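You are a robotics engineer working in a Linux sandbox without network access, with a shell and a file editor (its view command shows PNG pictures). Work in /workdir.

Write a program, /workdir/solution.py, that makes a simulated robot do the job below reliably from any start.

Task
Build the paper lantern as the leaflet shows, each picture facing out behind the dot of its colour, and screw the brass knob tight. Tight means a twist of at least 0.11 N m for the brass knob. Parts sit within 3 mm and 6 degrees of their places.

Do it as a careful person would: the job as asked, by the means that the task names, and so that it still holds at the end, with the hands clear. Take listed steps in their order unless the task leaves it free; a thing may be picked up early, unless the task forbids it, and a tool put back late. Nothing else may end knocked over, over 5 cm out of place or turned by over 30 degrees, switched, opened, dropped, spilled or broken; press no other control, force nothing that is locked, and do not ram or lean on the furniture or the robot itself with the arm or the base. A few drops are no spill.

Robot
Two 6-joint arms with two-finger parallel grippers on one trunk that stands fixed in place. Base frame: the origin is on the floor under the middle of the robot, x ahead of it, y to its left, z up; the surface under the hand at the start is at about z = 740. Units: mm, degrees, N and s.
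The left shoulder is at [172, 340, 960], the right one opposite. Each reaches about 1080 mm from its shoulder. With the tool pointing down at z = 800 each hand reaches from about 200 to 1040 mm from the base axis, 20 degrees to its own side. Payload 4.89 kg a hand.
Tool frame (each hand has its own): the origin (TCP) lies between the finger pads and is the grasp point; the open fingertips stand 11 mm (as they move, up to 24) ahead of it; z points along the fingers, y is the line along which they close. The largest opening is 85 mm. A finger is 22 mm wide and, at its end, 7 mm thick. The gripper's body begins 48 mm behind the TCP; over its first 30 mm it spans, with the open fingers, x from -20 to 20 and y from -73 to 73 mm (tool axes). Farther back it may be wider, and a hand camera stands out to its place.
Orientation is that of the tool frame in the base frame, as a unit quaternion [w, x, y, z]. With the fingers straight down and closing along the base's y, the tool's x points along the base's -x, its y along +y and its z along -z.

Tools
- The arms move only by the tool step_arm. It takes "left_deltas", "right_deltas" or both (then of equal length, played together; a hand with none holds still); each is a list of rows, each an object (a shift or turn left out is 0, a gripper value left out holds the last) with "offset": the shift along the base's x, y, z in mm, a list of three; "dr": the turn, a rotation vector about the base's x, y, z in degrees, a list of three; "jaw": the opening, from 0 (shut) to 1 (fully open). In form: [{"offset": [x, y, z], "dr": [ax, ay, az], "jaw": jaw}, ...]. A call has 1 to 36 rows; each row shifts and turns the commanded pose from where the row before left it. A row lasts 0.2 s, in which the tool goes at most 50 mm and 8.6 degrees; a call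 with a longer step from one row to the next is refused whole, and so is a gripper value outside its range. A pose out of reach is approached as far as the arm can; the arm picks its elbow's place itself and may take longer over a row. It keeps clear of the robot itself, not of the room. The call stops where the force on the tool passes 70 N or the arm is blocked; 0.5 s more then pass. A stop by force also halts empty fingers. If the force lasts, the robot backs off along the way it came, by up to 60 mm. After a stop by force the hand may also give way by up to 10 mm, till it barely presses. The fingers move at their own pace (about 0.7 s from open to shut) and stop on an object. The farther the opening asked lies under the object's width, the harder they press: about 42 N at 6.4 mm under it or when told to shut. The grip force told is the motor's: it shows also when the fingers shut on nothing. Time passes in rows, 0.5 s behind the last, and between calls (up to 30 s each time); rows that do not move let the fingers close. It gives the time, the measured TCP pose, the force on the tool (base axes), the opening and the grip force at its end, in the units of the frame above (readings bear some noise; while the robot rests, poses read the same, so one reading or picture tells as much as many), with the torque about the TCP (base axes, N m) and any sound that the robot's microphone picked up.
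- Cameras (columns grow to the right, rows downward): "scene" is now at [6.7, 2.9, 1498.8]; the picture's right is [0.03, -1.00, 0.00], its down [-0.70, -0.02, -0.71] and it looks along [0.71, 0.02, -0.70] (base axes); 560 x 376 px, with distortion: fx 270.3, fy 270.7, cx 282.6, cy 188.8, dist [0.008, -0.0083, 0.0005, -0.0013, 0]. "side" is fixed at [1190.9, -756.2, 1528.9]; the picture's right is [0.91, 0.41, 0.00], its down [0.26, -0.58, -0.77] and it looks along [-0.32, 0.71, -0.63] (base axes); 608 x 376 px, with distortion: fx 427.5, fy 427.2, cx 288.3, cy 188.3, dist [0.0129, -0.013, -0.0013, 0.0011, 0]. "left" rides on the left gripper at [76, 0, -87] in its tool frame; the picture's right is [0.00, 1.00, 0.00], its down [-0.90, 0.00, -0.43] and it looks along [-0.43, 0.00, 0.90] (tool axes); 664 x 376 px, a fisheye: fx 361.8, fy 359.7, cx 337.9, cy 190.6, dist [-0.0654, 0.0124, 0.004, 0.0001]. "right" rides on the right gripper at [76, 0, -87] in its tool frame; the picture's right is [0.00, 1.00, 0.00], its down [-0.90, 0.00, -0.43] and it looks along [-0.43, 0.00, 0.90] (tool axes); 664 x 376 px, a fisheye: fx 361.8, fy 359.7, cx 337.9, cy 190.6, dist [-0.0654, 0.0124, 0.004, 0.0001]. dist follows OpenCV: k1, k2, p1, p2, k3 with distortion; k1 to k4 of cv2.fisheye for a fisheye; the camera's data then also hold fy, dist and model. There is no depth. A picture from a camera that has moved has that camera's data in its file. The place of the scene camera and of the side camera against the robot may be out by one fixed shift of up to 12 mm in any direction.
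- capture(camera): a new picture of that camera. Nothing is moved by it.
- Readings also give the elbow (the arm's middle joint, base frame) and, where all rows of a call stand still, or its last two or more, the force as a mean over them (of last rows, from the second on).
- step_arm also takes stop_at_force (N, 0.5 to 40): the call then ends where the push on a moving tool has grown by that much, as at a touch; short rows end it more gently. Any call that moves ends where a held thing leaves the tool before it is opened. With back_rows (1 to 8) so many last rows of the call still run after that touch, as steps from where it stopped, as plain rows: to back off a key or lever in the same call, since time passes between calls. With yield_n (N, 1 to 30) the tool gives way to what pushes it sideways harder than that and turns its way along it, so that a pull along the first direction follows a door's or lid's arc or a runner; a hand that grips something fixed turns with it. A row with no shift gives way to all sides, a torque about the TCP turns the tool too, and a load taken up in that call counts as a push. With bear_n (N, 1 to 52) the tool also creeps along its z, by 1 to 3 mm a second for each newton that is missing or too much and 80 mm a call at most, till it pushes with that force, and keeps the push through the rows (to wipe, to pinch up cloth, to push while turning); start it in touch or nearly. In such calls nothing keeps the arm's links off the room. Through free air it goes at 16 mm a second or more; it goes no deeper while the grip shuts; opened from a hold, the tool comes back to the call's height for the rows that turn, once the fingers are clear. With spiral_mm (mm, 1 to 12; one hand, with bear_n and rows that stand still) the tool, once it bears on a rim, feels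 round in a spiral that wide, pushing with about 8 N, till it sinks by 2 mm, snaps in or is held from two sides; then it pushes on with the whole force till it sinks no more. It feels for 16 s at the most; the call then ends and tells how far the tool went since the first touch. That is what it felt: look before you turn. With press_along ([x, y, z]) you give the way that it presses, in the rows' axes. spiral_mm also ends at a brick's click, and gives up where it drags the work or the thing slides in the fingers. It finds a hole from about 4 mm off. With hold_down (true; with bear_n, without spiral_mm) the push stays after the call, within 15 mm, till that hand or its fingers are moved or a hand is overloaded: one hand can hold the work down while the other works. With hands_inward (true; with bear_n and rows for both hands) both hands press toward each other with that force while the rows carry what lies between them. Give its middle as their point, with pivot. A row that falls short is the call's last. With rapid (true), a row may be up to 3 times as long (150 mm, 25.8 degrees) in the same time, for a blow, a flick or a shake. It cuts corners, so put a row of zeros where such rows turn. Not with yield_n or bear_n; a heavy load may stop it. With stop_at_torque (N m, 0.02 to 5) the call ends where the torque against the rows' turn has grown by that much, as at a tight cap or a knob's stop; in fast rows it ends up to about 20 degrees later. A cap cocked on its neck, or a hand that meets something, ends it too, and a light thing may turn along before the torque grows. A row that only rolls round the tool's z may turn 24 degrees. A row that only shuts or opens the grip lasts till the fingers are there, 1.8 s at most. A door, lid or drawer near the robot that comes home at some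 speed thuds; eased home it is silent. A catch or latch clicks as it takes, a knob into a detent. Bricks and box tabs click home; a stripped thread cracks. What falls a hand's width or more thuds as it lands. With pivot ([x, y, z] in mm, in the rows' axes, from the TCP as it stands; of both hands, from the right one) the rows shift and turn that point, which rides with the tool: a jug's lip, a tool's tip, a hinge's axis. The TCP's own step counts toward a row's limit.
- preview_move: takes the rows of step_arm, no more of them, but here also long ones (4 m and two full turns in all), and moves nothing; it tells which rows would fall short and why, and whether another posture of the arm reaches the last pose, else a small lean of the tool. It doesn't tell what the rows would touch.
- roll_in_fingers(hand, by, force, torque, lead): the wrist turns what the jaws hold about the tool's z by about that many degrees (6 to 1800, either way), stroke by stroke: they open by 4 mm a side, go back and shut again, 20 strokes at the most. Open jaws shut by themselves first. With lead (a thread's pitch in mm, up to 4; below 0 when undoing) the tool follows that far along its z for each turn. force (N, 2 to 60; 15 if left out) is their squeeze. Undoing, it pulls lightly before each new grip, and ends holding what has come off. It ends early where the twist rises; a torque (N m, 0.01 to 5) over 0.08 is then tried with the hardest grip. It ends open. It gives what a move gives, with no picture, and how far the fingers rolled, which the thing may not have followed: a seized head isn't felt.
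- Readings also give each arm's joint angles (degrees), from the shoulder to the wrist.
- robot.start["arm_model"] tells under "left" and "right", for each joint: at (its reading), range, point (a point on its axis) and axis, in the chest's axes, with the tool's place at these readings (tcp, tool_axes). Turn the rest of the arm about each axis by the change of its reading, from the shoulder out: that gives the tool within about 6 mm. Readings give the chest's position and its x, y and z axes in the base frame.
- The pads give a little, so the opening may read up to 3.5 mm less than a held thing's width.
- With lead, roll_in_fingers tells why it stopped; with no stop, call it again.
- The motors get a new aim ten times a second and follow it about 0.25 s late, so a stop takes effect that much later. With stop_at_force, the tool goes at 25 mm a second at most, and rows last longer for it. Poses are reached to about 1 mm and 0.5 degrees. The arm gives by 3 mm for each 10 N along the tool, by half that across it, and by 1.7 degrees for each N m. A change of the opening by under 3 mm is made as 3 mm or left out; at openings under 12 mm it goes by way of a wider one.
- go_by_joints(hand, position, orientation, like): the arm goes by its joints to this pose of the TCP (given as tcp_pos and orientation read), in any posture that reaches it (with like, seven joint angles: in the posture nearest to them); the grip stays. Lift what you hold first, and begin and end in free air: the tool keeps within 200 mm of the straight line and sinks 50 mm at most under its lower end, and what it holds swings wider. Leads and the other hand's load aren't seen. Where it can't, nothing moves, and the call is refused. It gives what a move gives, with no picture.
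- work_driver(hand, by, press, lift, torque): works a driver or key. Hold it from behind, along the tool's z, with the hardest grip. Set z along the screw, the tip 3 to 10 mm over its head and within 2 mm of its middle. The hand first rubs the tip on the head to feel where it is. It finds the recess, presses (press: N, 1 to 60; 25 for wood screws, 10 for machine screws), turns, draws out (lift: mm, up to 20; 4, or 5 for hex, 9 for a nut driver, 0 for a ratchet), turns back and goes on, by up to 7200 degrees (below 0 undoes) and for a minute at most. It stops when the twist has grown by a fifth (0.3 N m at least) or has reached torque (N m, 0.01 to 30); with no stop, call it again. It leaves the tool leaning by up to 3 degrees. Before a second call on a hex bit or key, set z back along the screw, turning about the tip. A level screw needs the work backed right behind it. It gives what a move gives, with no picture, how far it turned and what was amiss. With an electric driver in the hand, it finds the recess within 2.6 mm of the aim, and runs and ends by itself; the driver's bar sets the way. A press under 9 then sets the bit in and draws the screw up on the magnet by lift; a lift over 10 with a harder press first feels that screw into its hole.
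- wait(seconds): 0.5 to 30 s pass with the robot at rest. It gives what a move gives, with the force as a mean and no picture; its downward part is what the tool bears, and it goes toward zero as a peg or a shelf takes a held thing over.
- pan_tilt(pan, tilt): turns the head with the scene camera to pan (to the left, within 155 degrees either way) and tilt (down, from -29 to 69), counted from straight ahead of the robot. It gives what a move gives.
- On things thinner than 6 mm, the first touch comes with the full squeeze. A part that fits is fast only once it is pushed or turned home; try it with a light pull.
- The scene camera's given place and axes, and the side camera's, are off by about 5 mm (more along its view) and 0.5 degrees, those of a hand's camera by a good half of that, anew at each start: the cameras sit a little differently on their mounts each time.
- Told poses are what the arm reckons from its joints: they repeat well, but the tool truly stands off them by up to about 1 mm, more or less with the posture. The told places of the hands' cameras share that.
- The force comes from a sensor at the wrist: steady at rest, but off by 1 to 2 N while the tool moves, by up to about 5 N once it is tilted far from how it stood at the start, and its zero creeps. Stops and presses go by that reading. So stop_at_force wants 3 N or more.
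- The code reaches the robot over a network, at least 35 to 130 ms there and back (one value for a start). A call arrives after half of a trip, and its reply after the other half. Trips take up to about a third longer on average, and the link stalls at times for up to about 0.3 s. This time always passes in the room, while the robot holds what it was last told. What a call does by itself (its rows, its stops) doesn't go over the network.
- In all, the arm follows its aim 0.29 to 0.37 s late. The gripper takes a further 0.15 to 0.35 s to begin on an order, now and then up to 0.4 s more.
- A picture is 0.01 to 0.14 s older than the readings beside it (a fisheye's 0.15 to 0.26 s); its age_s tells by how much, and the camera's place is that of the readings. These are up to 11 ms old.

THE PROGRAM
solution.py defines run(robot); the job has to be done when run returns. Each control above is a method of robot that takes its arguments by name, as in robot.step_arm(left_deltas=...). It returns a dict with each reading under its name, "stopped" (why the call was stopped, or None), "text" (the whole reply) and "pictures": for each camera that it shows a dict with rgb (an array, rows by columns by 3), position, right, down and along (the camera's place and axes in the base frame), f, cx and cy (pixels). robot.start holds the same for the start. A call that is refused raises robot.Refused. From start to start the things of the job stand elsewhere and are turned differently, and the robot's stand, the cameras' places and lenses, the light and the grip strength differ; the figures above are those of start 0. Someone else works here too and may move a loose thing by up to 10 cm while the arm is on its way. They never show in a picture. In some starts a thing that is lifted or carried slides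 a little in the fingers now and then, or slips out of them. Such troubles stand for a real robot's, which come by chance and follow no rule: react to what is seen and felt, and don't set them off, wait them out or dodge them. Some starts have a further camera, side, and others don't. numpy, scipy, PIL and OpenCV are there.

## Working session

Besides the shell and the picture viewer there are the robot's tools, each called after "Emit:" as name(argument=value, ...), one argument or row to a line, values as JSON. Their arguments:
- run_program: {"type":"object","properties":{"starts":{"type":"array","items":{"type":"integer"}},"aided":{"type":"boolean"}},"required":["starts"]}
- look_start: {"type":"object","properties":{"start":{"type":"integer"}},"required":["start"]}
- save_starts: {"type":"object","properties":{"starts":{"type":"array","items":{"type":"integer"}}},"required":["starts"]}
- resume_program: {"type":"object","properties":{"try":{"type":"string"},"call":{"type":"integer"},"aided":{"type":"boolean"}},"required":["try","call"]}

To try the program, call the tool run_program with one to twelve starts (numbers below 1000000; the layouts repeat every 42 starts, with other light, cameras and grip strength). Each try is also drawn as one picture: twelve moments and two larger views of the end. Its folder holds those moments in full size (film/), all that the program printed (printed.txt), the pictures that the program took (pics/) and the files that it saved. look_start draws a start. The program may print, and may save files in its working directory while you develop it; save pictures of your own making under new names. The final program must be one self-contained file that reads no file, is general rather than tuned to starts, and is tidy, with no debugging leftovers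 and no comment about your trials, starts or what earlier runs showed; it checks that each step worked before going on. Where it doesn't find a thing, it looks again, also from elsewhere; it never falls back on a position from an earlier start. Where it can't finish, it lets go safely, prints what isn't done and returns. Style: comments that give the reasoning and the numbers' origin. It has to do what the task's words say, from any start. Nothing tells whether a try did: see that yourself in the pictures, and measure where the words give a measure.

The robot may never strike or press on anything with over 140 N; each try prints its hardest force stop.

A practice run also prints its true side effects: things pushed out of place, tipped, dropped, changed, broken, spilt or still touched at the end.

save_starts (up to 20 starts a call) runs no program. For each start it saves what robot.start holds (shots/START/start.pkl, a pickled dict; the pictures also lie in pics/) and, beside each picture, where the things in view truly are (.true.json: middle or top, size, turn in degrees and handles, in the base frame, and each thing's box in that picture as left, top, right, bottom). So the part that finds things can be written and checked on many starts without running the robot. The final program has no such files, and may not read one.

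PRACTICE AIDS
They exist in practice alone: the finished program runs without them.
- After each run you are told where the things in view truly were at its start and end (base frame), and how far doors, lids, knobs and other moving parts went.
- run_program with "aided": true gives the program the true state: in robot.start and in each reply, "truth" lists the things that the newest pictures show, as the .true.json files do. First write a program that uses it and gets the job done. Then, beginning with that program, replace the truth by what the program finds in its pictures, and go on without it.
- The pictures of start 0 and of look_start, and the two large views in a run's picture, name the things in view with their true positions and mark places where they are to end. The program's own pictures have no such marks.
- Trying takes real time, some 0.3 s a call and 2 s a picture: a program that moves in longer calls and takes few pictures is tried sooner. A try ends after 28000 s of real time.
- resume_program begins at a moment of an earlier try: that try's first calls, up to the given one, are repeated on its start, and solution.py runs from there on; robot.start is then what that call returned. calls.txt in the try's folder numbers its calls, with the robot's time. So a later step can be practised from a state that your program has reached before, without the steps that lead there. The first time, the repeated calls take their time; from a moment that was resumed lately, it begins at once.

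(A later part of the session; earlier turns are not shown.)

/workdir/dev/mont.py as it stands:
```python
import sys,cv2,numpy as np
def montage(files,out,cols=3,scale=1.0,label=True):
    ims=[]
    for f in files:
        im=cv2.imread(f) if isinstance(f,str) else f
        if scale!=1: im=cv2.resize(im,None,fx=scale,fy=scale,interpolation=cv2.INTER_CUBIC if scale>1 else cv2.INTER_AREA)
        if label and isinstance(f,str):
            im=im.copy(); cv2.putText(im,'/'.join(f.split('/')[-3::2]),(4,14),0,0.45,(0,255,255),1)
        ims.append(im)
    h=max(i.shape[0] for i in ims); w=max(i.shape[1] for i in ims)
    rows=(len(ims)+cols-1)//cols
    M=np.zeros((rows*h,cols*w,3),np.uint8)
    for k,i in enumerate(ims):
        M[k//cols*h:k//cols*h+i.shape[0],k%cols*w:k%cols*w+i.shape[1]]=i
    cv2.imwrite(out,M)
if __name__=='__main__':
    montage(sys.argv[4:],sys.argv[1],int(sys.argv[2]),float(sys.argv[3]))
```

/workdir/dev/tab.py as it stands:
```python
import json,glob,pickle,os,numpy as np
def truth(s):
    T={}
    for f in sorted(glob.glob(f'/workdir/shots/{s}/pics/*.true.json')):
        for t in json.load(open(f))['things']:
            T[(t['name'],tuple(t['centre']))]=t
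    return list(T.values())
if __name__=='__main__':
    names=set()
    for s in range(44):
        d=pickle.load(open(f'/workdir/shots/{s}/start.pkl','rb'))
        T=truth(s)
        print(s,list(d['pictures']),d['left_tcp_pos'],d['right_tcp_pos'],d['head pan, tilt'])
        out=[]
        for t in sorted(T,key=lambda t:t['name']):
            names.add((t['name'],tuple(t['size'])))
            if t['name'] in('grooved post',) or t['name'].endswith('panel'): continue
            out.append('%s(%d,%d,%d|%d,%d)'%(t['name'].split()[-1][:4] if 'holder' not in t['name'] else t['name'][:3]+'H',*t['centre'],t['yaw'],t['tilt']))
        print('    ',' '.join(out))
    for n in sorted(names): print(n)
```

```bash
cd /workdir; cat dev/src/70_survey.py dev/src/75_watch.py
```

```text
# ----------------------------------------------------------------------------
# Looking over the table
# ----------------------------------------------------------------------------

SURE = 0.2  # things that are there score 0.3 to 0.8 in find, look-alikes under 0.2
# Measured tints of the panels' plain backs, and the hues (angles from that tint) of the dots and pictures.
PLAIN = np.array([0.22, -0.01])
HUES = {"green": 200, "purple": 80, "red": 10, "yellow": -82}


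def walls_at(right, left):
    return [cuboid(1500, 100, 0, 2500, y=y) for y in (right - 100, left + 100)]


def overview(bench, aside=0):
    """Pictures from high up that cover the table about twice over, each hand taking its own half."""
    views = []
    for hand in bench.hands:
        for x, y, z, lean in ((520, 140, 1120, -10), (730, 140, 1075, -5), (760, 420, 1075, -10), (500, 420, 1110, -10)):
            if bench.travel(hand, shift(x - aside, (y - aside) * hand.arm.side, z) @ fingers_down(0, lean), OPEN):
                views.append(hand.look())
    return views


def table_ends(views):
    """The least and the greatest y at which the green top is seen."""
    x, y = np.meshgrid(np.arange(400.0, 1000, 20), np.arange(-900.0, 901, 10), indexing="ij")
    points, green = np.stack([x.ravel(), y.ravel(), np.full(x.size, TABLE)], -1), np.zeros(x.size, bool)
    for view in views:
        green |= view.shows(points) & (view.shares(points, ["table"]) > 0.5)
    ends = y[0][green.reshape(x.shape).mean(0) > 0.3]
    return ends.min(initial=-560), ends.max(initial=560)


def cover(things):
    """Boxes that keep the things, with some room round them, out of a search for something else."""
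    return [(T, half + 8) for thing in things for T, half, _ in thing.solids]


def discover(bench, kind):
    """The pose of a thing not yet known; where it does not show well enough, the table is seen from elsewhere."""
    for aside in (70, -50, 120, None):
        pose, score = find(kind, bench.views, cover(bench.things))
        if score > SURE:
            return pose
        if aside is not None:
            bench.views += overview(bench, aside)
    raise Trouble(f"no {kind.name} is to be seen")


def circle_base(bench, hand, base):
    """Five pictures of the base. The more the tool's turn differs between them, the more they tell."""
    options = bench.viewpoints(hand, [aimed(apply(base.pose, (0, 0, BASE_TOP)), *aim) for aim in itertools.product(
        (280, 310, 350), range(0, 360, 30), (-20, 0, 20))])
    poses = [min(options, key=lambda T: apart(T, fingers_down())[1] + T[2, 3] / 4)] if options else []
    while 0 < len(poses) < 5:
        poses.append(max(options, key=lambda T: min(min(apart(T, other)[1], 100) + 50 * np.linalg.norm(
            T[:3, 2] - other[:3, 2]) for other in poses) - T[2, 3] / 4))
    return [hand.look() for T in sorted(poses, key=lambda T: hand.arm.joints(T)[5]) if bench.travel(hand, T, OPEN)]


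def calibrate(hand, base, views):
    """Measure how the camera sits on the hand from its pictures of the base; gives the base's pose for this arm."""
    sights = []
    for view in views:
        if view.hand is hand and view.shows(apply(base.pose, rectangle(66, 66, BASE_TOP))).all():
            ray = unit(base.pose[:3, 3] - view.pose[:3, 3])
            pose = sweep(BASE.shape, [view], [shift(*depth * ray) @ base.pose @ turn(z=a) for a in range(-4, 5, 2)
                                              for depth in range(-8, 9, 4)], 14)
            for _ in range(2):
                pose, support = refine(BASE.shape, [view], pose, [5, 5, 5, 2, 2, 2], reaches=(4, 3, 2, 1.5))
            if support > 0.6:
                sights.append((view.told, inv(view.pose) @ pose))
    if len(sights) < 4:
        raise Trouble(f"the {hand.name} camera does not get a good sight of the base")

    def misfits(values):
        """Six values move the camera and six the base. Each misfit is divided by what may be expected of it."""
        rows = [values / [4, 4, 4, 0.4, 0.4, 0.4, 20, 20, 1, 0.1, 0.1, 10]]
        for told, seen in sights:
            error = inv(base.pose @ small_move(values[6:])) @ told @ small_move(values[:6]) @ seen
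            rows += [error[:3, 3] / 0.7, rotvec(error) / [0.25, 0.25, 0.1] / (np.linalg.norm(seen[:3, 3]) / 300) ** 2]
        return np.concatenate(rows)

    values = optimize.least_squares(misfits, np.zeros(12), loss="soft_l1").x
    hand.camera_error = small_move(values[:6])
    return base.pose @ shift(*values[6:9]) @ turn(z=values[11])


def colour_at(views, points, normal, blocks):
    """The tint of a flat patch, counted from the plain one, and how well it was seen (1 is a good sight)."""
    total, weight = np.zeros(2), 1e-6
    for view in views:
        facing = unit(view.pose[:3, 3] - points.mean(0)) @ normal
        seen = view.shows(points, blocks)
        if facing > 0.2 and seen.mean() > 0.3:
            worth = seen.mean() ** 2 * min(facing / 0.5, 1) * 300 / np.linalg.norm(view.pose[:3, 3] - points.mean(0))
            total += worth * (sample(view.tints, view.pixels(points[seen])[None])[0, :, :2].mean(0) - PLAIN)
            weight += worth
    return total / weight, weight


def name_colours(tints):
    """The four colours' names, shared out over four tints so that the hues agree best."""
    hues = np.radians(list(HUES.values()))
    match = unit(np.array(tints)) @ [np.cos(hues), np.sin(hues)]
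    return [list(HUES)[k] for k in optimize.linear_sum_assignment(match, maximize=True)[1]]


def read_dots(base, views):
    """For each colour, the turn from the base's x to its dot."""
    tints = [colour_at(views, apply(base.pose @ T, circle(2.5, DOT[2], DOT[0])), UP, [])[0] for T in QUARTERS]
    return dict(zip(name_colours(tints), QUARTERS))


def read_picture(bench, panel, views):
    """Turn a panel's pose so that its picture faces along -y; gives the picture's tint."""
    window = [(x, -2.2, z) for x in range(-30, 31, 4) for z in range(28, 91, 4)]
    faces = [(apply(panel.pose @ T, window), -(panel.pose @ T)[:3, 1]) for T in QUARTERS[::2]]
    tried = []
    for _ in range(5):
        tints, weights = zip(*(colour_at(views, *face, bench.blocks(panel)) for face in faces))
        # Pictures lie 0.25 and more from the plain tint, backs under 0.08.
        strengths = np.linalg.norm(tints, axis=1)
        front = np.argmax(strengths)
        if strengths[front] > 0.13 and weights[front] > 0.5:
            panel.pose = panel.pose @ QUARTERS[2 * front]
            return tints[front]
        points, normal = faces[front if strengths[front] > 0.13 else np.argmin(weights)]
        tried.append(bench.look_at(points, normal, 250, panel, tried=tried))
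        views.append(tried[-1])
    raise Trouble("a panel's picture cannot be made out")


def dark_line(view, face, blocks):
    """For the post's face at +x of this pose: how much darker (log) a line near its middle is, and its width in pixels."""
    points = apply(face, [[(9, y, z) for y in range(-7, 8)] for z in range(30, 119, 4)])
    seen = view.shows(points.reshape(-1, 3), blocks).reshape(points.shape[:2]).all(1)
    if seen.sum() < 6 or (view.pose[:3, 3] - points[0, 0]) @ face[:3, 0] < 0:
        return 0.0, 0.0
    pixels = view.pixels(points[seen])
    profile = np.median(sample(view.tints, pixels)[..., 2], 0)
    across = unit(pixels[-1, 7] - pixels[0, 7])[::-1] * [1, -1]
    return (max(min(profile[:k].max(), profile[k + 1:].max()) - profile[k] for k in range(4, 11)),
            np.median(abs((pixels[:, -1] - pixels[:, 0]) @ across)))


def read_grooves(bench, post, views):
    """Turn a post's pose so that its grooves face along x and y. Of two opposite faces just one has a groove."""
    blocks, lines, tried, fresh = bench.blocks(post), np.zeros((4, 2)), [], list(views)
    for _ in range(7):
        for view in fresh:
            pose = sweep(post.kind.shape, [view], [post.pose], 4, blocks)
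            pose, support = refine(post.kind.shape, [view], pose, [1, 1, 0, 0, 0, 1], blocks)
            if support > 0.55:
                lines = np.maximum(lines, [dark_line(view, pose @ T, blocks) for T in QUARTERS])
        # The grain of a plain face makes lines up to 0.24. A groove makes 0.4 and more, unless lit from the front.
        darkness, width = lines.T
        way = np.maximum(darkness[:2], 0.24) - np.maximum(darkness[2:], 0.24)
        if abs(way).min() > 0.15:
            post.kind, post.pose = POST, post.pose @ turn(z=np.degrees(np.arctan2(*np.sign(way)[::-1])) - 45)
            return
        unclear = [k for k in range(4) if abs(way[k % 2]) <= 0.15]
        faces = [post.pose @ QUARTERS[k] for k in [k for k in unclear if width[k] < 12] or unclear]
        points = np.concatenate([apply(face, [(9.5, 0, z) for z in range(30, 119, 20)]) for face in faces])
        fresh = [bench.look_at(points, np.repeat(np.array(faces)[:, :3, 0], 5, 0), 210, tried=tried)]
        tried += fresh
        views += fresh
    raise Trouble("a post's grooves cannot be made out")


def survey(bench):
    """Find every thing, which way the posts and panels face, and the dots; gives the dots."""
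    for hand in bench.hands:
        hand.rise(max(1110 - hand.pose[2, 3], 0))
    # Until it is found, the leaflet, 270 mm high, may stand anywhere before the robot.
    bench.unknown, bench.walls = [cuboid(535, 420, TABLE, TABLE + 270, x=765)], walls_at(-560, 560)
    bench.views = overview(bench)
    right, left = table_ends(bench.views)
    bench.walls = walls_at(right - 30, left + 30)  # a wall may stand behind either end of the table
    for kind in (BASE, LEAFLET):
        bench.things.append(Thing(kind, discover(bench, kind)))
    base, leaflet = bench.things
    bench.unknown = [slab(TABLE + 140)]  # no part is taller than a post in its holder
    close = [view for hand in bench.hands[::-1] for view in circle_base(bench, hand, base)]
    poses = [calibrate(hand, base, close + bench.views) for hand in bench.hands]
    base.pose = between(*poses, 0.5)
    base.pose[2, 3] = TABLE
    base.place = Place(base.pose, 0.0, ())
    for hand, pose in zip(bench.hands, poses):
        hand.arm_error = shift(*(base.pose - pose)[:3, 3])
    leaflet.pose = settle(LEAFLET, bench.views, leaflet.pose, 8, (-1, 0, 1), [])[0]
    for kind, part in ((POST_HOLDER, PLAIN_POST), (PANEL_HOLDER, PANEL), (PANEL_HOLDER, PANEL)):
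        holder = Thing(kind, discover(bench, filled(kind, [(part, T) for T in HOLDERS[kind][1]])))
        bench.things += [holder] + [Thing(part, place.pose, place) for place in slots_of(holder)]
    for kind in (FRAME, LID, CANDLE, CHIMNEY, LYING_KNOB):
        bench.things.append(Thing(kind, discover(bench, kind)))
    bench.unknown = []
    views, bench.views = bench.views, []
    for post in bench.all(PLAIN_POST):
        read_grooves(bench, post, views)
    panels = bench.all(PANEL)
    for panel, colour in zip(panels, name_colours([read_picture(bench, panel, views) for panel in panels])):
        panel.name = f"{colour} panel"
    return read_dots(base, close)
# ----------------------------------------------------------------------------
# Keeping track of things at close range
# ----------------------------------------------------------------------------

SEEN = 0.56  # close up, 0.65 and more of a thing's outline lies on edges; 0.5 at most where it is not there


def group_of(bench, thing):
    """The things that move as one with this one, the leading one first, and the kind that they form."""
    holders = [support for support in thing.place.supports if support.kind in HOLDERS]
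    if not holders:
        return [thing], thing.kind
    holder = holders[0]
    parts = [part for part in bench.things if holder in part.place.supports]
    return [holder, *parts], filled(holder.kind, [(part.kind, inv(holder.pose) @ part.pose) for part in parts])


def move_group(group, pose):
    motion = pose @ inv(group[0].pose)
    for thing in group:
        thing.pose = motion @ thing.pose


def confirm(bench, thing, view, reach):
    """Measure the pose of a resting thing anew; raises Lost where the view does not show it there."""
    group, kind = group_of(bench, thing)
    turns = (0, -4, 4) if kind.period and kind.radius < 50 else (0,)
    pose, support = settle(kind, [view], group[0].pose @ inv(kind.rest), reach, turns, bench.blocks(*group))
    if support > SEEN:
        move_group(group, pose)
    if support > SEEN and len(group) > 1:
        # A part has about a millimetre of play in its slot.
        thing.pose, support = refine(thing.kind.shape, [view], thing.pose, [0.7, 0.7, 0, 0.5, 0.5, 1.5],
                                     bench.blocks(thing))
    if support <= SEEN:
        raise Lost(f"the {thing.name} is not where it was")


def search(bench, thing):
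    """Find a thing that has been moved: round its last place first, then all over the table."""
    group, kind = group_of(bench, thing)
    others = [other for other in bench.things if other not in group]
    x, y = group[0].pose[:2, 3]
    reach = 130 + kind.radius  # it may have been moved by 100 mm
    bench.unknown = [cuboid(reach, reach, TABLE, TABLE + np.ptp(thing.heights) + 10, x, y, is_round=True)]
    around = np.array([point for radius in (50, 110) for point in circle(radius, TABLE + 5, x, y)])
    views = []
    for attempt in range(6):
        if attempt < 4:
            views.append(bench.look_at(around, UP, 330, *group, tried=views))
            area = x - reach, x + reach, y - reach, y + reach
        else:
            views += overview(bench, 70 * (attempt - 4))
            area = TABLE_AREA
        pose, score = find(kind, views, cover(others), area)
        if score > SURE and attempt > 0:
            move_group(group, pose)
            bench.unknown = []
            return
    raise Trouble(f"the {thing.name} is nowhere to be seen")


def look_at_lantern(bench, hand):
    """A picture whose pose, and with it the hand's, is corrected by where it shows the fixed base."""
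    view, (base,) = hand.look(), bench.all(BASE)
    seen, _ = refine(BASE.shape, [view], base.pose, [1.2, 1.2, 1, 0.15, 0.15, 0.2], bench.blocks(base),
                     reaches=(4, 3, 2, 1.5))
    view.correction = hand.correction = base.pose @ inv(seen) @ hand.correction
    if hand.load:
        hand.load.pose = hand.pose @ inv(hand.grip)
    return view


def follow(bench, part, views):
    """Measure a built-in part anew, which may have shifted within its play; gives whether it was seen."""
    spreads = [0.7, 0.7, 0.2, 0.5, 0.5, 2] if part.kind in (POST, PANEL) else [1.5, 1.5, 0.5, 0.5, 0.5, 1.5]
    shape, blocks = part.kind.shape, bench.blocks(part)
    near, far = (refine(shape, views, T, spreads, blocks) for T in (part.pose, sweep(shape, views, [part.pose], 5, blocks)))
    pose, support = far if far[1] > near[1] + 0.04 else near
    if support > SEEN:
        part.pose = pose
    return support > SEEN


def measure_grip(bench, hand, view):
    """Measure how the held thing sits: it can slide down along the pads and swing between them."""
    thing, blocks = hand.load, bench.blocks(hand.load)
    shape, pads = thing.kind.shape, hand.pose @ shift(z=fingertip(hand.gap) - 9)
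    pose, _ = refine(shape, [view], thing.pose, [0, 0.5, 0, 0.7, 0, 0.7], blocks, pads)
    # The camera looks along the pads, so only the edges that run across the picture tell of a slide.
    points, _, normals, lengths = shape.outline(view, inv(view.pose) @ pose, blocks)
    weights = lengths * normals[:, 1] ** 2
    drops, drifts = np.array(list(itertools.product(np.arange(-2, 15, 0.4), np.arange(-1.5, 1.6, 0.5)))).T
    slides = np.outer(drifts, unit(np.cross(pads[:3, 1], UP))) - np.outer(drops, UP)
    hang = np.linalg.norm((pose - pads)[:3, 3] @ pads[:3, ::2])
    options = []
    for angle in np.arange(-16, 16.1, 0.4):
        swung = pads @ turn(y=angle) @ inv(pads) @ pose
        scores = view.edginess(view.pixels(apply(swung, points) + slides[:, None]), normals) @ weights
        # Its weight pulls the thing down, and keeps what hangs far below the pads from swinging.
        scores *= 1 - 0.008 * abs(drops) - 0.06 * abs(drifts) - (0.004 + 0.0009 * hang) * abs(angle)
        options.append((scores.max(), shift(*slides[scores.argmax()]) @ swung))
    pose, support = refine(shape, [view], max(options, key=lambda option: option[0])[1], [1, 0.5, 1, 0.7, 1.5, 0.7],
                           blocks, pads)
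    if support > 0.45:
        thing.pose, hand.grip = pose, inv(pose) @ hand.pose


def sway(place, before):
    """The level motion that takes a place's mouth along with its supports, from their poses `before`."""
    old, new = [], []
    for support, pose in zip(place.supports, before):
        height = place.pose[2, 3] + place.entry - pose[2, 3]
        corners = rectangle(support.kind.radius, support.kind.radius, height)
        old += list(apply(pose, corners) @ [1, 1j, 0])
        new += list(apply(support.pose, corners) @ [1, 1j, 0])
    middle, moved = np.mean(old), np.mean(new)
    angle = np.angle(np.sum((np.array(new) - moved) * np.conj(np.array(old) - middle)), deg=True)
    return standing(moved.real, moved.imag, 0, angle) @ shift(-middle.real, -middle.imag)
```

```bash
cd /workdir; cat dev/src/80_moves.py dev/src/85_knob.py dev/src/89_job.py; cat dev/main.py; cat dev/cfg.json; cat dev/ed.py
```

```text
# ----------------------------------------------------------------------------
# Taking and placing
# ----------------------------------------------------------------------------

TOUCH = 4.0  # N; the force reading is off by up to 2 N while the tool moves
# The tightest fit, panel in groove, has 0.6 mm of play to each side: taps 0.9 mm apart cannot miss it.
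TAPS = sorted(itertools.product(0.9 * np.arange(-2, 3), repeat=2), key=lambda tap: np.hypot(tap[0], 1.1 * tap[1]))[:21]


def take(bench, thing, plan):
    """Pick a thing up and lift it clear, looking at it on the way down."""
    hand, kind = plan.hand, thing.kind
    rise = headroom(thing, plan.grip)
    if not bench.travel(hand, shift(z=rise) @ thing.pose @ plan.grip, kind.opening):
        raise Trouble(f"there is no free way to the {thing.name}")
    confirm(bench, thing, hand.look(), 8)
    hand.move(shift(z=rise - 2) @ thing.pose @ plan.grip)
    if hand.feel(shift(z=3) @ thing.pose @ plan.grip, 5, 1.5 * TOUCH):
        raise Lost(f"the fingers met something on their way to the {thing.name}")
    confirm(bench, thing, hand.look(), 4)
    hand.move(thing.pose @ plan.grip)
    # The closing pads centre the thing and square it up; the other errors stay in the grip.
    error = inv(thing.pose @ plan.grip) @ hand.pose
    hand.jaw(kind.shut)
    if not hand.holds(thing):
        raise Lost(f"the fingers closed to {hand.gap:.0f} mm, not on the {thing.name}")
    hand.load, hand.grip = thing, plan.grip @ shift(error[0, 3], 0, error[2, 3]) @ turn(y=rotvec(error)[1])
    rise = headroom(thing, plan.grip, thing.place.entry)
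    if hand.feel(shift(z=rise) @ thing.pose @ hand.grip, 5, 20):
        raise Trouble(f"the {thing.name} does not come free")
    thing.place = Place(thing.pose, 0.0, ())


def aim(bench, hand, place, goal):
    """Look at the held thing and at its place; gives the pose in which it should meet the place's mouth."""
    in_lantern = any(support.kind not in HOLDERS for support in place.supports)
    view = look_at_lantern(bench, hand) if in_lantern else hand.look()
    measure_grip(bench, hand, view)
    before = [support.place.pose if in_lantern else support.pose for support in place.supports]
    for support in place.supports:
        if support.kind in HOLDERS:
            confirm(bench, support, view, 4)
        elif support.kind is not BASE:
            follow(bench, support, [view])
    return sway(place, before) @ goal if place.supports else goal


def feel_in(hand, mouth, goal, entry, rim):
    """Lower the held thing through the mouth of its place, which it would meet at the height rim over the goal.

    Gives whether it went in. Its height rests on the measured grip, so it only serves to tell rim from floor."""
    def lower(pose, to, step, force):
        return hand.feel(shift(z=to) @ pose @ hand.grip, step, force)

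    def height():
        return hand.load.pose[2, 3] - goal[2, 3]

    # Each short step takes out the error that the one before has left.
    if any(lower(mouth, *stage, TOUCH) for stage in ((rim + 4, 5), (rim + 2, 1), (max(entry - 8, -3), 1))):
        if entry and height() > max(rim - entry / 2, entry - 4):
            return False
    if height() > 15:
        lower(goal, 4, 5, 3 * TOUCH)  # grooves rub
    for _ in range(2):
        if height() > 1 or apart(hand.load.pose, goal)[0] > 1.5:
            lower(goal, -3, 1, 1.5 * TOUCH)
    return not entry or height() < rim - entry / 2


def let_go(hand):
    """Open the fingers and rise clear of what they held."""
    thing, hand.load = hand.load, None
    hand.jaw(thing.kind.opening)
    hand.rise(headroom(thing, hand.grip))


def put(bench, hand, place, goal):
    """Carry the held thing to a place, feel it in and let go."""
    thing = hand.load
    if not bench.travel(hand, shift(z=headroom(Thing(thing.kind, goal), hand.grip, place.entry)) @ goal @ hand.grip):
        raise Trouble(f"there is no free way for the {thing.name}")
    highest = -np.inf  # of the tool at a touch, which shows a slide that the pictures have missed
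    for count, (a, b) in enumerate(TAPS[:1] + TAPS):
        if count % 5 == 1 or not count:
            mouth = aim(bench, hand, place, goal)
        rim = place.entry + np.clip(highest - (goal @ hand.grip)[2, 3] - place.entry, 0, 12)
        # Along its own plane a panel is led by the posts' tapered tops, so its second search is a turn.
        tap = shift(y=a) @ (turn(z=np.degrees(b / PITCH)) if thing.kind is PANEL else shift(b))
        if feel_in(hand, mouth @ tap, goal @ tap, place.entry, rim):
            let_go(hand)
            thing.pose, thing.place = goal, place._replace(pose=goal)
            return
        highest = max(highest, hand.pose[2, 3])
        hand.rise(max(highest, (goal @ hand.grip)[2, 3] + rim) + 7 - hand.pose[2, 3])
    raise Trouble(f"the {thing.name} does not go in")


def recover(bench, hand, thing, trouble, origin):
    """After a failed move: put a held thing back, or find one that is lost."""
    if hand.load:
        try:
            put(bench, hand, origin, origin.pose)
        except Lost as further:
            trouble = further
    if isinstance(trouble, Lost):
        hand.rise(max(thing.heights[1] + 50 - hand.pose[2, 3], 20))
        search(bench, thing)


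def install(bench, thing, seat, later=()):
    """Bring a thing to its seat and see that it stands there. With `later`, only as far as a stopover."""
    for _ in range(8):
        plan = choose(bench, thing, seat, later)
        if not plan.hand:
            raise Trouble(f"no hand can bring the {thing.name} to its place")
        if later and plan.place is seat:
            return
        origin = thing.place._replace(pose=thing.pose)
        try:
            take(bench, thing, plan)
            put(bench, plan.hand, plan.place, plan.goal)
            if plan.place is seat:
                view = look_at_lantern(bench, plan.hand)
                for support in seat.supports:
                    if support.kind is not BASE:
                        follow(bench, support, [view])
                if not follow(bench, thing, [view]):
                    raise Lost(f"the {thing.name} is not seen in its place")
                return
        except Trouble as trouble:
            print(f"Trying again: {trouble}.")
            recover(bench, plan.hand, thing, trouble, origin)
    raise Trouble(f"the {thing.name} could not be put in")
# ----------------------------------------------------------------------------
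# Screwing the knob on
# ----------------------------------------------------------------------------

THREAD, TURNS = 1.0, 6  # mm a turn, and turns from the thread's start to the lid, as measured
TIGHT = 0.16  # N m: the 0.11 that is asked, and a margin for the reading


def wrist_stroke(bench, knob):
    """A hand, and its grips from the start to the end of a clockwise stroke round the lantern's axis.

    No stroke is near a half turn, so each new grip centres the wobbly lantern in another direction."""
    planner, axis, options = Planner(bench, knob), knob.place.pose @ shift(z=-THREAD * TURNS), []
    for hand, lean, span, first in itertools.product(bench.hands, range(0, 36, 5), (270, 120, 90, 60), range(0, 360, 15)):
        grips = [turn(z=a) @ pinch(KNOB.width, 3, lean) for a in np.arange(first, first - span - 1, -7.5)]
        costs = [planner.cost_at(hand, axis, grip, 0.0) for grip in grips[::2]]
        if max(costs) < np.inf and np.abs(np.diff([hand.arm.joints(axis @ grip) for grip in grips[::2]], axis=0)).max() < 40:
            options.append((max(costs) / 3 + lean / 10 + 240 / span, hand, [axis @ grip for grip in grips]))
    if not options:
        raise Trouble("no hand can turn the knob")
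    return min(options, key=lambda option: option[0])[1:]


def tighten(hand, stroke):
    """Go on along a stroke in small steps; gives whether the twist has reached its measure."""
    here = np.argmin([apart(hand.pose, T)[1] for T in stroke])
    twists = [0.0]
    for A, B in zip(stroke[here:here + 4], stroke[here + 1:]):
        for share in (0.25, 0.5, 0.75, 1.0):
            hand.play(hand.rows([shift(z=-0.5) @ between(A, B, share)]) + [{}])
            twists.append(hand.torque[2])
            # The twist stays level over some 10 degrees and then rises steeply.
            if abs(twists[-1]) > 2 * TIGHT or np.abs(twists[-3:]).min() > TIGHT:
                return True
    return False


def screw(bench, knob):
    """Turn the knob from above, stroke by stroke, until it is tight."""
    knob.kind = KNOB
    hand, stroke = wrist_stroke(bench, knob)
    if not bench.travel(hand, shift(z=headroom(knob, inv(knob.pose) @ stroke[0])) @ stroke[0], KNOB.opening):
        raise Trouble("there is no free way to the knob")
    if not follow(bench, knob, [look_at_lantern(bench, hand)]):
        raise Lost("the knob does not stand on the lid")
    aside = shift(*(knob.pose - knob.place.pose)[:2, 3])
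    if hand.feel(aside @ stroke[0], 5, TOUCH):
        raise Lost("the fingers met something on their way to the knob")
    for _ in range(int(1.6 * TURNS * 360 / (7.5 * (len(stroke) - 1)))):
        hand.jaw(KNOB.shut)
        if not hand.holds(knob):
            raise Lost("the knob does not stand on the lid")
        # The hand sinks a little more than the thread, which presses the knob on with about 2 N.
        sinking = [shift(z=-z) @ T for z, T in zip(np.linspace(0, 1, len(stroke)), stroke)]
        tight = hand.play(hand.rows(sinking[1:]), stop_at_torque=TIGHT / 2) and tighten(hand, stroke)
        hand.jaw(KNOB.opening)
        if tight:
            knob.pose = knob.place.pose @ shift(z=-THREAD * TURNS)
            hand.rise(60)
            return
        here = np.argmin([apart(hand.pose, T)[1] for T in stroke])
        if np.allclose(stroke[0][:3, 2], -UP):
            # Only the last joint turns, so the way back may be quick.
            hand.play(hand.rows(stroke[:here + 1:3][::-1], angle=25) + [{}, {}], rapid=True)
        else:
            hand.move(*stroke[here::-1])
    raise Trouble("the knob turns without getting tight")
# ----------------------------------------------------------------------------
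# The job
# ----------------------------------------------------------------------------

def build(bench, dots, done):
    """The leaflet's steps. Heights and the depths of the fits are from the kit's measured sizes."""
    base, candle, chimney, frame, lid, knob = (bench.all(kind)[0] for kind in (
        BASE, CANDLE, CHIMNEY, FRAME, LID, LYING_KNOB))
    posts, panels = bench.all(POST), {panel.name.split()[0]: panel for panel in bench.all(PANEL)}
    sockets = sorted(sockets_of(base), key=lambda place: -place.pose[0, 3])  # the near posts would be in the way
    sides = {colour: base.pose @ dots[colour] @ turn(z=90) @ shift(0, -PITCH, BASE_TOP) for colour in HUES}
    top = {frame: Place(base.pose @ shift(z=128), 9.0, tuple(posts)),
           lid: Place(base.pose @ shift(z=131.5), 7.0, (frame,)),
           knob: Place(base.pose @ shift(z=163), 4.0, (lid,))}

    def step(thing, seat):
        if thing not in done:
            install(bench, thing, seat)
            done.append(thing)

    # A part that the grown lantern would put out of reach is fetched nearer while it can be.
    later = [Thing(POST, place.pose) for place in sockets] + [Thing(PANEL, pose) for pose in sides.values()]
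    for thing, seat in top.items():
        if not done:
            install(bench, thing, seat, later)
        later = later + [Thing(thing.kind, seat.pose)]
    for thing in (candle, chimney):
        step(thing, Place(base.pose @ shift(z=BASE_TOP), 8.0, (base,)))
    for socket in sockets[sum(post in done for post in posts):]:
        step(min((post for post in posts if post not in done),
                 key=lambda post: Planner(bench, post).plan(post.place._replace(pose=post.pose), socket).cost), socket)
    for colour in ("green", "purple", "red", "yellow"):
        beside = sorted(posts, key=lambda post: apart(post.pose, sides[colour])[0])[:2]
        step(panels[colour], Place(sides[colour], 110.5, tuple(beside)))
    for thing, seat in top.items():
        step(thing, seat)
    screw(bench, knob)


def run(robot):
    bench, done = Bench(robot), []
    try:
        build(bench, survey(bench), done)
        print("The lantern is built and its knob is tight.")
    except (Trouble, robot.Refused) as trouble:
        print(f"Not finished: {trouble}. Put in so far: {', '.join(thing.name for thing in done) or 'nothing'}.")
    for hand in bench.hands:
        bench.park(hand)
"""Development driver: the real sources, plus logging, checkpoints and comparison with the truth."""
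import sys,glob,pickle,time,os,traceback,json
sys.path.insert(0,'/workdir/dev')
for _f in sorted(glob.glob('/workdir/dev/src/[1-8]*.py')): exec(compile(open(_f).read(),_f,'exec'))
from devtools import Logged
np.set_printoptions(precision=1,suppress=True,linewidth=170)
exec(open('/workdir/dev/hooks.py').read())
{"checkpoints":true}
def sub(f,a,b):
    p='/workdir/dev/src/'+f; s=open(p).read(); assert s.count(a)==1,(f,a,s.count(a)); open(p,'w').write(s.replace(a,b))
def rep(f,start,end,new):
    p='/workdir/dev/src/'+f; s=open(p).read(); a=s.index(start); b=s.index(end,a) if end else len(s); open(p,'w').write(s[:a]+new+s[b:])
```

```bash
cd /workdir; cat dev/hooks.py; cat dev/devtools.py; ls dev dev/runs runs | head -150; df -h /workdir | tail -1
```

```text
CFG=json.load(open('/workdir/dev/cfg.json'))
R=None; STATE={}
def log(*a):
    R.log.write(' '.join(str(x) for x in a)+'\n'); R.log.flush()
def six(D): return '(%.1f %.1f %.1f|%.1f %.1f %.1f)'%(*D[:3,3],*rotvec(D))
KN={k:v for k,v in list(globals().items()) if isinstance(v,Kind)}; NK={v:k for k,v in KN.items()}
def truth_of(thing):
    c=[t for t in R.seen if t['name'].endswith(thing.name.split()[-1] if 'holder' not in thing.name else thing.name)]
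    if not c: return 'T-'
    t=min(c,key=lambda t:np.linalg.norm(np.array(t['centre'][:2])-thing.pose[:2,3]))
    h={'post':65,'panel':53.8,'frame':5.2,'lid':17.5,'knob':16.5,'candle':25,'chimney':33}.get(thing.kind.name,0)
    return 'T[%s d%s yaw %s/%.0f tilt %s/%.1f]'%(t['name'].split()[0],apply(thing.pose,(0,0,h))-t['centre'],t['yaw'],yaw_of(thing.pose),t['tilt'],tilt_of(thing.pose))
def dump(bench):
    ix=lambda t:bench.things.index(t)
    return dict(things=[(NK[t.kind],t.pose,t.name,t.place.pose,t.place.entry,[ix(s) for s in t.place.supports]) for t in bench.things],walls=bench.walls,
        cam=[h.camera_error for h in bench.hands],corr=[h.correction for h in bench.hands],arm=[h.arm_error for h in bench.hands],load=[(ix(h.load),h.grip) if h.load else None for h in bench.hands],
        dots=STATE.get('dots'),done=[ix(t) for t in STATE.get('done',[])],n=R.n)
def restore(bench,d):
    bench.things=[Thing(KN[k],p) for k,p,*_ in d['things']]; bench.walls=d['walls']
    for t,(k,p,n,pp,e,s) in zip(bench.things,d['things']): t.name=n; t.place=Place(pp,e,tuple(bench.things[i] for i in s))
    for h,c,k,l,a in zip(bench.hands,d['cam'],d['corr'],d['load'],d['arm']):
        h.arm_error=a; h.camera_error=c; h.correction=k
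        if l: h.load,h.grip=bench.things[l[0]],l[1]
def wrap(name,before=None,after=None):
    f=globals()[name]
    def g(*a,**k):
        t0=time.process_time(); pre=before(*a,**k) if before else None
        try: r=f(*a,**k)
        except Trouble as e: log('   !!',name,type(e).__name__,e); raise
        if after: after(r,pre,time.process_time()-t0,*a,**k)
        return r
    globals()[name]=g
SUP=[]
wrap('refine',after=lambda r,p,dt,*a,**k:SUP.append(r[1]))
def sup():
    s='sup '+' '.join('%.2f'%x for x in SUP[-3:]); SUP.clear(); return s
wrap('find',after=lambda r,p,dt,kind,*a,**k:log('   find',kind.name,r[0][:3,3],'%.0f score %.2f %.1fs'%(yaw_of(r[0]),r[1],dt)))
wrap('calibrate',after=lambda r,p,dt,h,base,v:log('   cal',h.name,six(h.camera_error),six(r)))
wrap('read_grooves',after=lambda r,p,dt,b,t,v:log('   grooves',t.pose[:3,3],'%.0f'%yaw_of(t.pose),len(v)))
wrap('read_picture',after=lambda r,p,dt,b,t,v:log('   picture',t.pose[:3,3],'%.0f'%yaw_of(t.pose),np.round(r*100),len(v)))
wrap('choose',after=lambda p,_,dt,b,t,seat,later=():log('== choose',t.name,t.pose[:3,3],'later' if later else '',p.hand and '%s lean %.0f cost %.1f %s'%(p.hand.name,np.degrees(np.arcsin(-p.grip[2,0])),p.cost,'SEAT' if p.place is seat else p.goal[:3,3]),'%.1fs'%dt))
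wrap('confirm',lambda b,t,v,r:(SUP.clear(),t.pose)[1],lambda r,p,dt,b,t,v,_:log('   confirm',t.name,six(inv(p)@t.pose),sup(),truth_of(t)))
wrap('follow',lambda b,t,v:(SUP.clear(),t.pose)[1],lambda r,p,dt,b,t,v:log('   follow',t.name,r,'moved',six(inv(p)@t.pose),'off',six(inv(t.place.pose)@t.pose),sup(),truth_of(t)))
wrap('measure_grip',lambda b,h,v:(SUP.clear(),h.grip)[1],lambda r,p,dt,b,h,v:log('   grip',h.load.name,six(p@inv(h.grip)),sup(),truth_of(h.load)))
def _lal(v,p,dt,b,h):
    log('   lantern',six(inv(b.all(BASE)[0].pose)@h.correction@b.all(BASE)[0].pose),sup()); pickle.dump(dump(b),open('cap/%04d.state'%R.n,'wb'))
wrap('look_at_lantern',lambda *a:SUP.clear(),_lal)
_feel=Hand.feel
def feel(s,T,step,force):
    r=_feel(s,T,step,force)
    if s.load: log('      tip err',six(inv(T@inv(s.grip))@s.load.pose))
    return r
Hand.feel=feel
_look=Hand.look
def look(s):
    v=_look(s)
    if STATE.get('dots'): pickle.dump(dump(STATE['bench']),open('cap/%04d.state'%R.n,'wb'))
    return v
Hand.look=look
def checkpoint(bench,*a,**k):
    h=bench.hands[0]; h.play([{}]); pickle.dump(dump(bench),open('state_%04d.pkl'%R.n,'wb')); log('CHECKPOINT',R.n)
if CFG.get('checkpoints'): wrap('install',checkpoint); wrap('screw',checkpoint)
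_survey=survey
def survey(bench):
    STATE['bench']=bench
    if CFG.get('resume'):
        d=pickle.load(open(glob.glob('/workdir/runs/'+CFG['resume'])[0],'rb')); restore(bench,d); R.n=d['n']; STATE['dots']=d['dots']; STATE['done0']=[bench.things[i] for i in d['done']]
    else: STATE['dots']=_survey(bench)
    return STATE['dots']
_build=build
def build(bench,dots,done):
    STATE['done']=done; done+=STATE.get('done0',[]); return _build(bench,dots,done)
_run=run
def run(robot):
    global R
    R=Logged(robot,False); t0=time.time()
    if CFG.get('patch'): exec(open(CFG['patch']).read(),globals())
    try: _run(R)
    except Exception: print(traceback.format_exc()[-1500:])
    print('calls',R.n,'clock %.0f real %.0f cpu %.0f'%(R.last['clock'],time.time()-t0,time.process_time()))
"""Development-only wrapper: logs calls and keeps pictures with the readings beside them."""
import pickle, time, numpy as np, json, os
class Logged:
    def __init__(s,robot,verbose=True):
        s._r=robot; s.start=robot.start; s.Refused=robot.Refused; s.n=0; s.last=robot.start; s.truth={}; s.verbose=verbose; s.t0=time.time()
        os.makedirs('cap',exist_ok=True); s._truth(robot.start)
        s.log=open('log.txt','w')
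    def _truth(s,r):
        s.seen=r.get('truth') or []
    def __getattr__(s,name):
        f=getattr(s._r,name)
        def call(**kw):
            r=f(**kw); s.n+=1; s._truth(r)
            if name=='capture':
                pickle.dump(dict(pic=r['pictures'][kw['camera']],camera=kw['camera'],reading={k:v for k,v in s.last.items() if k not in('pictures','text','arm_model')},truth=r.get('truth')),open('cap/%04d.pkl'%s.n,'wb'))
                line='#%d capture %s'%(s.n,kw['camera'])
            else:
                s.last=r
                h='left' if ('left_deltas' in kw or kw.get('hand')=='left') else 'right'
                opts={k:(v if not k.endswith('deltas') else '%d rows'%len(v)) for k,v in kw.items()}
                extra=[f'{k}:{v}' for k,v in r.items() if not k.startswith(('left','right','chest','head','text','clock','pictures','truth','stopped','stops so far'))]
                line='#%d t=%.0f %s %s -> %s F%s T%s gap %s/%s %s %s'%(s.n,r['clock'],name if name!='step_arm' else '',' '.join(f'{k}={v}' for k,v in opts.items()),r[h+'_tcp_pos'],r[h+'_ft_force'],r[h+'_wrist_torque'],r[h+'_finger_gap'],r[h+'_grip_force'],(r['stopped'] or '').replace('the force on the tool changed by as much as was asked','TOUCH').split('; the commanded')[0],' '.join(extra))
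            if s.verbose: print(line)
            else: s.log.write(line+'\n'); s.log.flush()
            return r
        return call
dev:
__pycache__
bases.json
bases.py
cal.py
caps.py
cfg.json
collect.py
devtools.py
dims.py
ed.py
exp_common.py
hooks.py
kin0.py
lib.py
main.py
mom.py
mont.py
pr.sh
rect1.py
show.py
src
t_class.py
t_find.py
t_grip.py
t_kin.py
t_plan.py
t_reach.py
tab.py
top0.py
top1.py
vdev.py
zm.py

runs:
002_start1
005_start10
006_start10
007_start1
008_start1
009_start1
010_start1
011_start1
012_start1
013_start1
014_start1
015_start1
016_start1
017_start1
018_start1
018_start45
019_start100
019_start166
019_start77
019_start94
020_start126
020_start138
020_start150
020_start157
020_start160
020_start165
020_start178
020_start208
021_start1
022_start1
022_start52
023_start37
023_start54
023_start77
023_start82
024_start254
024_start299
024_start349
024_start397
024_start446
024_start491
024_start535
024_start585
/dev/vda        252G  3.1G   79G   4% /ls: cannot access 'dev/runs': No such file or directory
```

```bash
cd /workdir; cat dev/t_plan.py; cat dev/vdev.py; cat dev/zm.py; cat dev/mom.py
```

```text
"""Dry run of the whole build on true layouts: no pictures, no physics; checks reach, paths and gaps."""
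exec(open('/workdir/dev/vdev.py').read())
from tab import truth
import json
class FR:
    class Refused(Exception): pass
BASES=json.load(open('/workdir/dev/bases.json'))
def world(s):
    fr=FR(); fr.start=pickle.load(open(f'/workdir/shots/{s}/start.pkl','rb')); b=Bench(fr); T=truth(s)
    P=np.array([t['centre'] for t in T if t['name'].endswith('post')]); d=np.linalg.svd(P-P.mean(0))[2][0]
    x,y=BASES[str(s)]; B=standing(x,y,TABLE,90 if P[0,1]>y else -90); b.things.append(Thing(BASE,B))
    H=Thing(POST_HOLDER,standing(*P.mean(0)[:2],TABLE,np.degrees(np.arctan2(d[1],d[0]))-90)); b.things.append(H); holders=[H]
    for t in T:
        if t['name'].endswith('panel') and t['name'].split()[0] in('red','green'):
            holders.append(Thing(PANEL_HOLDER,true_pose(t)@shift(54,0,-6))); holders[-1].pose[2,3]=TABLE; b.things.append(holders[-1])
    slots=[p for h in holders for p in slots_of(h)]
    for t in T:
        for k,K in KINDS.items():
            if t['name'].endswith(k) and 'holder' not in k and k!='base':
                th=Thing(K,true_pose(t)); b.things.append(th)
                if K in (POST,PANEL): th.place=min(slots,key=lambda p:apart(p.pose,th.pose)[0])._replace(pose=th.pose)
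                if K is PANEL: th.name=t['name'].split()[0]+' panel'
    if not b.all(LEAFLET): b.things.append(Thing(LEAFLET,B@shift(0,360,0)))
    b.walls=[(B@shift(k*780,0,0),np.array([100,900,900]),False) for k in (1,-1)]
    for h in b.hands: h.told=h.parking; h.joints=h.arm.joints(h.pose); h.gap=85
    dots={c:turn(z=a-90) for c,a in (('green',180),('purple',270),('red',90),('yellow',0))}
    return b,dots
OUT=[]; ST=dict(rows=0)
def play(s,rows,**o):
    b=ST['b']; ST['rows']+=len(rows)+5
    for r in rows:
        T=s.told.copy(); T=turn(*r.get('dr',(0,0,0)))@T; T[:3,3]=s.told[:3,3]+r.get('offset',np.zeros(3))
        lim=3 if o.get('rapid') else 1
        assert np.linalg.norm(r.get('offset',0))<=50*lim and np.linalg.norm(r.get('dr',0))<=8.6*lim,r
        q=s.arm.joints(T,4.5)
        if q is None: OUT.append('!!range%s'%np.round(s.arm.joints(T,999) if s.arm.joints(T,999) is not None else s.joints*1000)); q=s.joints
        if np.abs(q-s.joints).max()>30: OUT.append('!!jump')
        s.told,s.joints=T,q
        if 'jaw' in r: s.gap=max(r['jaw']*OPEN,ST['w'])
        if s.load: s.load.pose=s.pose@inv(s.grip)
        if ST.get('trav'):
            B=s.arm.balls(q,s.balls()); G=b.room(s,s.load).gaps(B)[0]; g=G.min()
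            if np.linalg.norm(r.get('offset',np.zeros(3))[:2])>3:
                ST['gap']=min(ST['gap'],g)
                if g<5: OUT.append('<%d:%.0f@%s>'%(G.argmin(),g,np.round(B[0,G.argmin()])))
        if o.get('stop_at_torque'):
            ST['turned']+=np.linalg.norm(r['dr'])
            if ST['turned']>2160: s.torque=np.array([0,0,.2]); return 'torque'
def feel(s,T,step,force):
    T=T.copy(); hit=False
    if s.load and ST.get('goal') is not None:
        low=ST['goal'][2,3]-(T@inv(s.grip))[2,3]
        if low>0: T[2,3]+=low; hit=True
    s.play(s.rows([T],step,2.0)); return hit
Hand.play=play; Hand.feel=feel; Hand.look=lambda s:None
confirm=measure_grip=look_at_lantern=lambda *a:None
follow=lambda *a:True
def wrap(n,pre=None,post=None,owner=None):
    f=getattr(owner,n) if owner else globals()[n]
    def g(*a,**k):
        if pre: pre(*a,**k)
        r=f(*a,**k)
        if post: post(r,*a,**k)
        return r
    setattr(owner,n,g) if owner else globals().update({n:g})
wrap('take',lambda b,t,p:(ST.update(w=t.kind.width,goal=None),OUT.append('%s:%s%d%s'%(t.name[:2],p.hand.name[0],round(np.degrees(np.arcsin(-p.grip[2,0]))),'' if p.place.entry and p.place.pose[2,3]>TABLE+7.5 or t.kind is POST and p.place.supports[0].kind is BASE else '*'))))
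wrap('put',lambda b,h,p,g:ST.update(goal=g))
wrap('wrist_stroke',None,lambda r,*a:(ST.update(w=24.8),OUT.append('screw:%s%d/%d'%(r[0].name[0],round(180-tilt_of(r[1][0])),7.5*(len(r[1])-1)))))
wrap('travel',lambda *a:ST.update(trav=1),lambda *a:ST.update(trav=0),Bench)
def recover(b,h,t,trouble,o): raise trouble
if __name__=='__main__':
    for s in (map(int,sys.argv[1:]) if sys.argv[1:] else range(42)):
        b,dots=world(s); OUT.clear(); t0=time.time(); ST.update(b=b,rows=0,gap=99,turned=0,w=0)
        try: build(b,dots,[]); [b.park(h) for h in b.hands]
        except Trouble as e: OUT.append('!!'+str(e))
        print(s,'%d,%d'%tuple(b.things[0].pose[:2,3]),' '.join(OUT),'gap %.0f rows %d %.0fs'%(ST['gap'],ST['rows'],time.time()-t0),flush=True)
import sys,glob,pickle,time,os
sys.path.insert(0,'/workdir/dev')
for _f in sorted(glob.glob('/workdir/dev/src/[1-8]*.py')): exec(compile(open(_f).read(),_f,'exec'))
from mont import montage
np.set_printoptions(precision=2,suppress=True,linewidth=170)
class FakeHand:
    def __init__(s,name): s.name=name; s.camera_error=np.eye(4); s.correction=np.eye(4); s.arm_error=np.eye(4)
def mkview(d,hands):
    h=hands[d['camera']]; r=d['reading']; q=r[h.name+'_orientation']
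    h.told=h.pose=shift(*r[h.name+'_tcp_pos']); h.pose[:3,:3]=Rotation.from_quat([*q[1:],q[0]]).as_matrix(); h.gap=r[h.name+'_finger_gap']
    v=View(d['pic'],h); v.truth=d['truth']; return v
class Run:
    def __init__(s,pat):
        s.dir=glob.glob('/workdir/runs/*'+pat)[0]; s.name=os.path.basename(s.dir); s.hands={n:FakeHand(n) for n in('left','right')}
        if os.path.exists(s.dir+'/info.pkl'):
            s.info=pickle.load(open(s.dir+'/info.pkl','rb')); s.things=s.info['things']
        if os.path.exists(s.dir+'/cal.pkl'):
            for n,e in pickle.load(open(s.dir+'/cal.pkl','rb')).items(): s.hands[n].camera_error=e
    def view(s,n):
        v=mkview(pickle.load(open('%s/cap/%04d.pkl'%(s.dir,n),'rb')),s.hands); v.n=n; return v
    def views(s,*tags,hand=None):
        out=[]
        for n,t in s.info['tags'].items():
            if any(t.startswith(k) or (k.startswith('*') and k[1:] in t and not t.startswith('side')) for k in tags):
                v=s.view(n); v.tag=t
                if hand in (None,v.hand.name): out.append(v)
        return out
    def true(s,name): return [t for t in s.things if t['name'].endswith(name)]
def true_pose(t):
    if 'knob' in t['name'] and t['tilt']>45: return standing(*t['centre'][:2],751.2,t['yaw']+36)@turn(y=103)@turn(z=180)@shift(z=-16.5)
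    return standing(*t['centre'][:2],t['foot_top_z'][0],t['yaw'])
def draw(view,items,zoom=3,pad=25,blocks=()):
    pts=[]
    for shape,T in items:
        _,px,nr,ln=shape.outline(view,inv(view.pose)@T,blocks); pts.append((px,nr,ln))
    allp=np.concatenate([p[0] for p in pts]+[np.zeros((0,2))])
    if not len(allp): allp=np.array([[0,0],view.size])
    lo=np.maximum(allp.min(0)-pad,0).astype(int); hi=np.minimum(allp.max(0)+pad,view.size).astype(int)
    im=cv2.resize(view.rgb[lo[1]:hi[1],lo[0]:hi[0],::-1].astype(np.uint8),None,fx=zoom,fy=zoom,interpolation=cv2.INTER_CUBIC)
    for px,nr,ln in pts:
        for p in px:
            q=(p-lo+0.5)*zoom-0.5; cv2.circle(im,(int(q[0]*16),int(q[1]*16)),14,(255,255,0),-1,cv2.LINE_AA,4)
    return im
def tile(ims,out='/tmp/m.png',W=1900):
    rows=[[]]
    for im in ims:
        if rows[-1] and sum(i.shape[1] for i in rows[-1])+im.shape[1]>W: rows.append([])
        rows[-1].append(im[:,:W])
    H=sum(max(i.shape[0] for i in r) for r in rows); o=np.zeros((H,max(sum(i.shape[1] for i in r) for r in rows),3),np.uint8); y=0
    for r in rows:
        x=0
        for i in r: o[y:y+i.shape[0],x:x+i.shape[1]]=i; x+=i.shape[1]
        y+=max(i.shape[0] for i in r)
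    cv2.imwrite(out,o)
RUNS=[os.path.basename(p) for p in sorted(glob.glob('/workdir/runs/019_*')+glob.glob('/workdir/runs/020_*'))]
KINDS={k.name:k for k in (BASE,LEAFLET,POST,PANEL,FRAME,LID,LYING_KNOB,CANDLE,CHIMNEY,POST_HOLDER,PANEL_HOLDER)}
SHAPES={n:k.shape for n,k in KINDS.items()}
def blocks_of(kind,T): return [(T@B,h) for B,h in kind.shape.blocks]
KN={k:v for k,v in list(globals().items()) if isinstance(v,Kind)}
class FB(Bench):
    def __init__(s): s.things=[]; s.unknown=[]; s.walls=[]
def moment(r,n):
    """bench, hand, view as the program had them at capture n"""
    d=pickle.load(open('%s/cap/%04d.state'%(r.dir,n),'rb')); b=FB(); b.things=[Thing(KN[k],p) for k,p,*_ in d['things']]; b.walls=d['walls']
    for t,(k,p,nm,pp,e,s) in zip(b.things,d['things']): t.name=nm; t.place=Place(pp,e,tuple(b.things[i] for i in s))
    b.hands=list(r.hands.values())
    for h,c,k,l,a in zip(b.hands,d['cam'],d['corr'],d['load'],d.get('arm',[np.eye(4)]*2)):
        h.arm_error=a; h.camera_error=c; h.correction=k; h.load=None
        if l: h.load,h.grip=b.things[l[0]],l[1]
    v=r.view(n); v.hand.pose=v.hand.correction@v.hand.arm_error@v.hand.told
    return b,v.hand,v
def overlay(b,v,zoom=1.4,kinds=None):
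    im=cv2.resize(v.rgb[...,::-1].astype(np.uint8),None,fx=zoom,fy=zoom,interpolation=cv2.INTER_CUBIC)
    for t in b.things:
        if kinds and t.kind not in kinds: continue
        for p in t.kind.shape.outline(v,inv(v.pose)@t.pose,b.blocks(t))[1]:
            q=(p+0.5)*zoom-0.5; cv2.circle(im,(int(q[0]*16),int(q[1]*16)),12,(255,0,255),-1,cv2.LINE_AA,4)
    cv2.putText(im,str(v.n),(3,14),0,.5,(0,255,255)); return im
def six(D): return '(%.1f %.1f %.1f|%.1f %.1f %.1f)'%(*D[:3,3],*rotvec(D))
"""zm.py RUN:N:name ... zoomed view of a thing with its outline"""
exec(open('/workdir/dev/vdev.py').read())
ims=[]
for a in sys.argv[2:]:
    name,n,what=a.split(':'); r=Run(name); b,h,v=moment(r,int(n))
    ts=[t for t in b.things if t.name.endswith(what) and v.inside(v.pixels(t.pose[:3,3]),-50)]
    if h.load: h.load.pose=h.pose@inv(h.grip)
    ims.append(draw(v,[(t.kind.shape,t.pose) for t in ts],float(sys.argv[1]),25,b.blocks(*ts)))
tile(ims)
exec(open('/workdir/dev/vdev.py').read())
r=Run(sys.argv[1]); z=float(sys.argv[2])
tile([overlay(b,v,z) for n in sys.argv[3:] for b,h,v in [moment(r,int(n))]])
```

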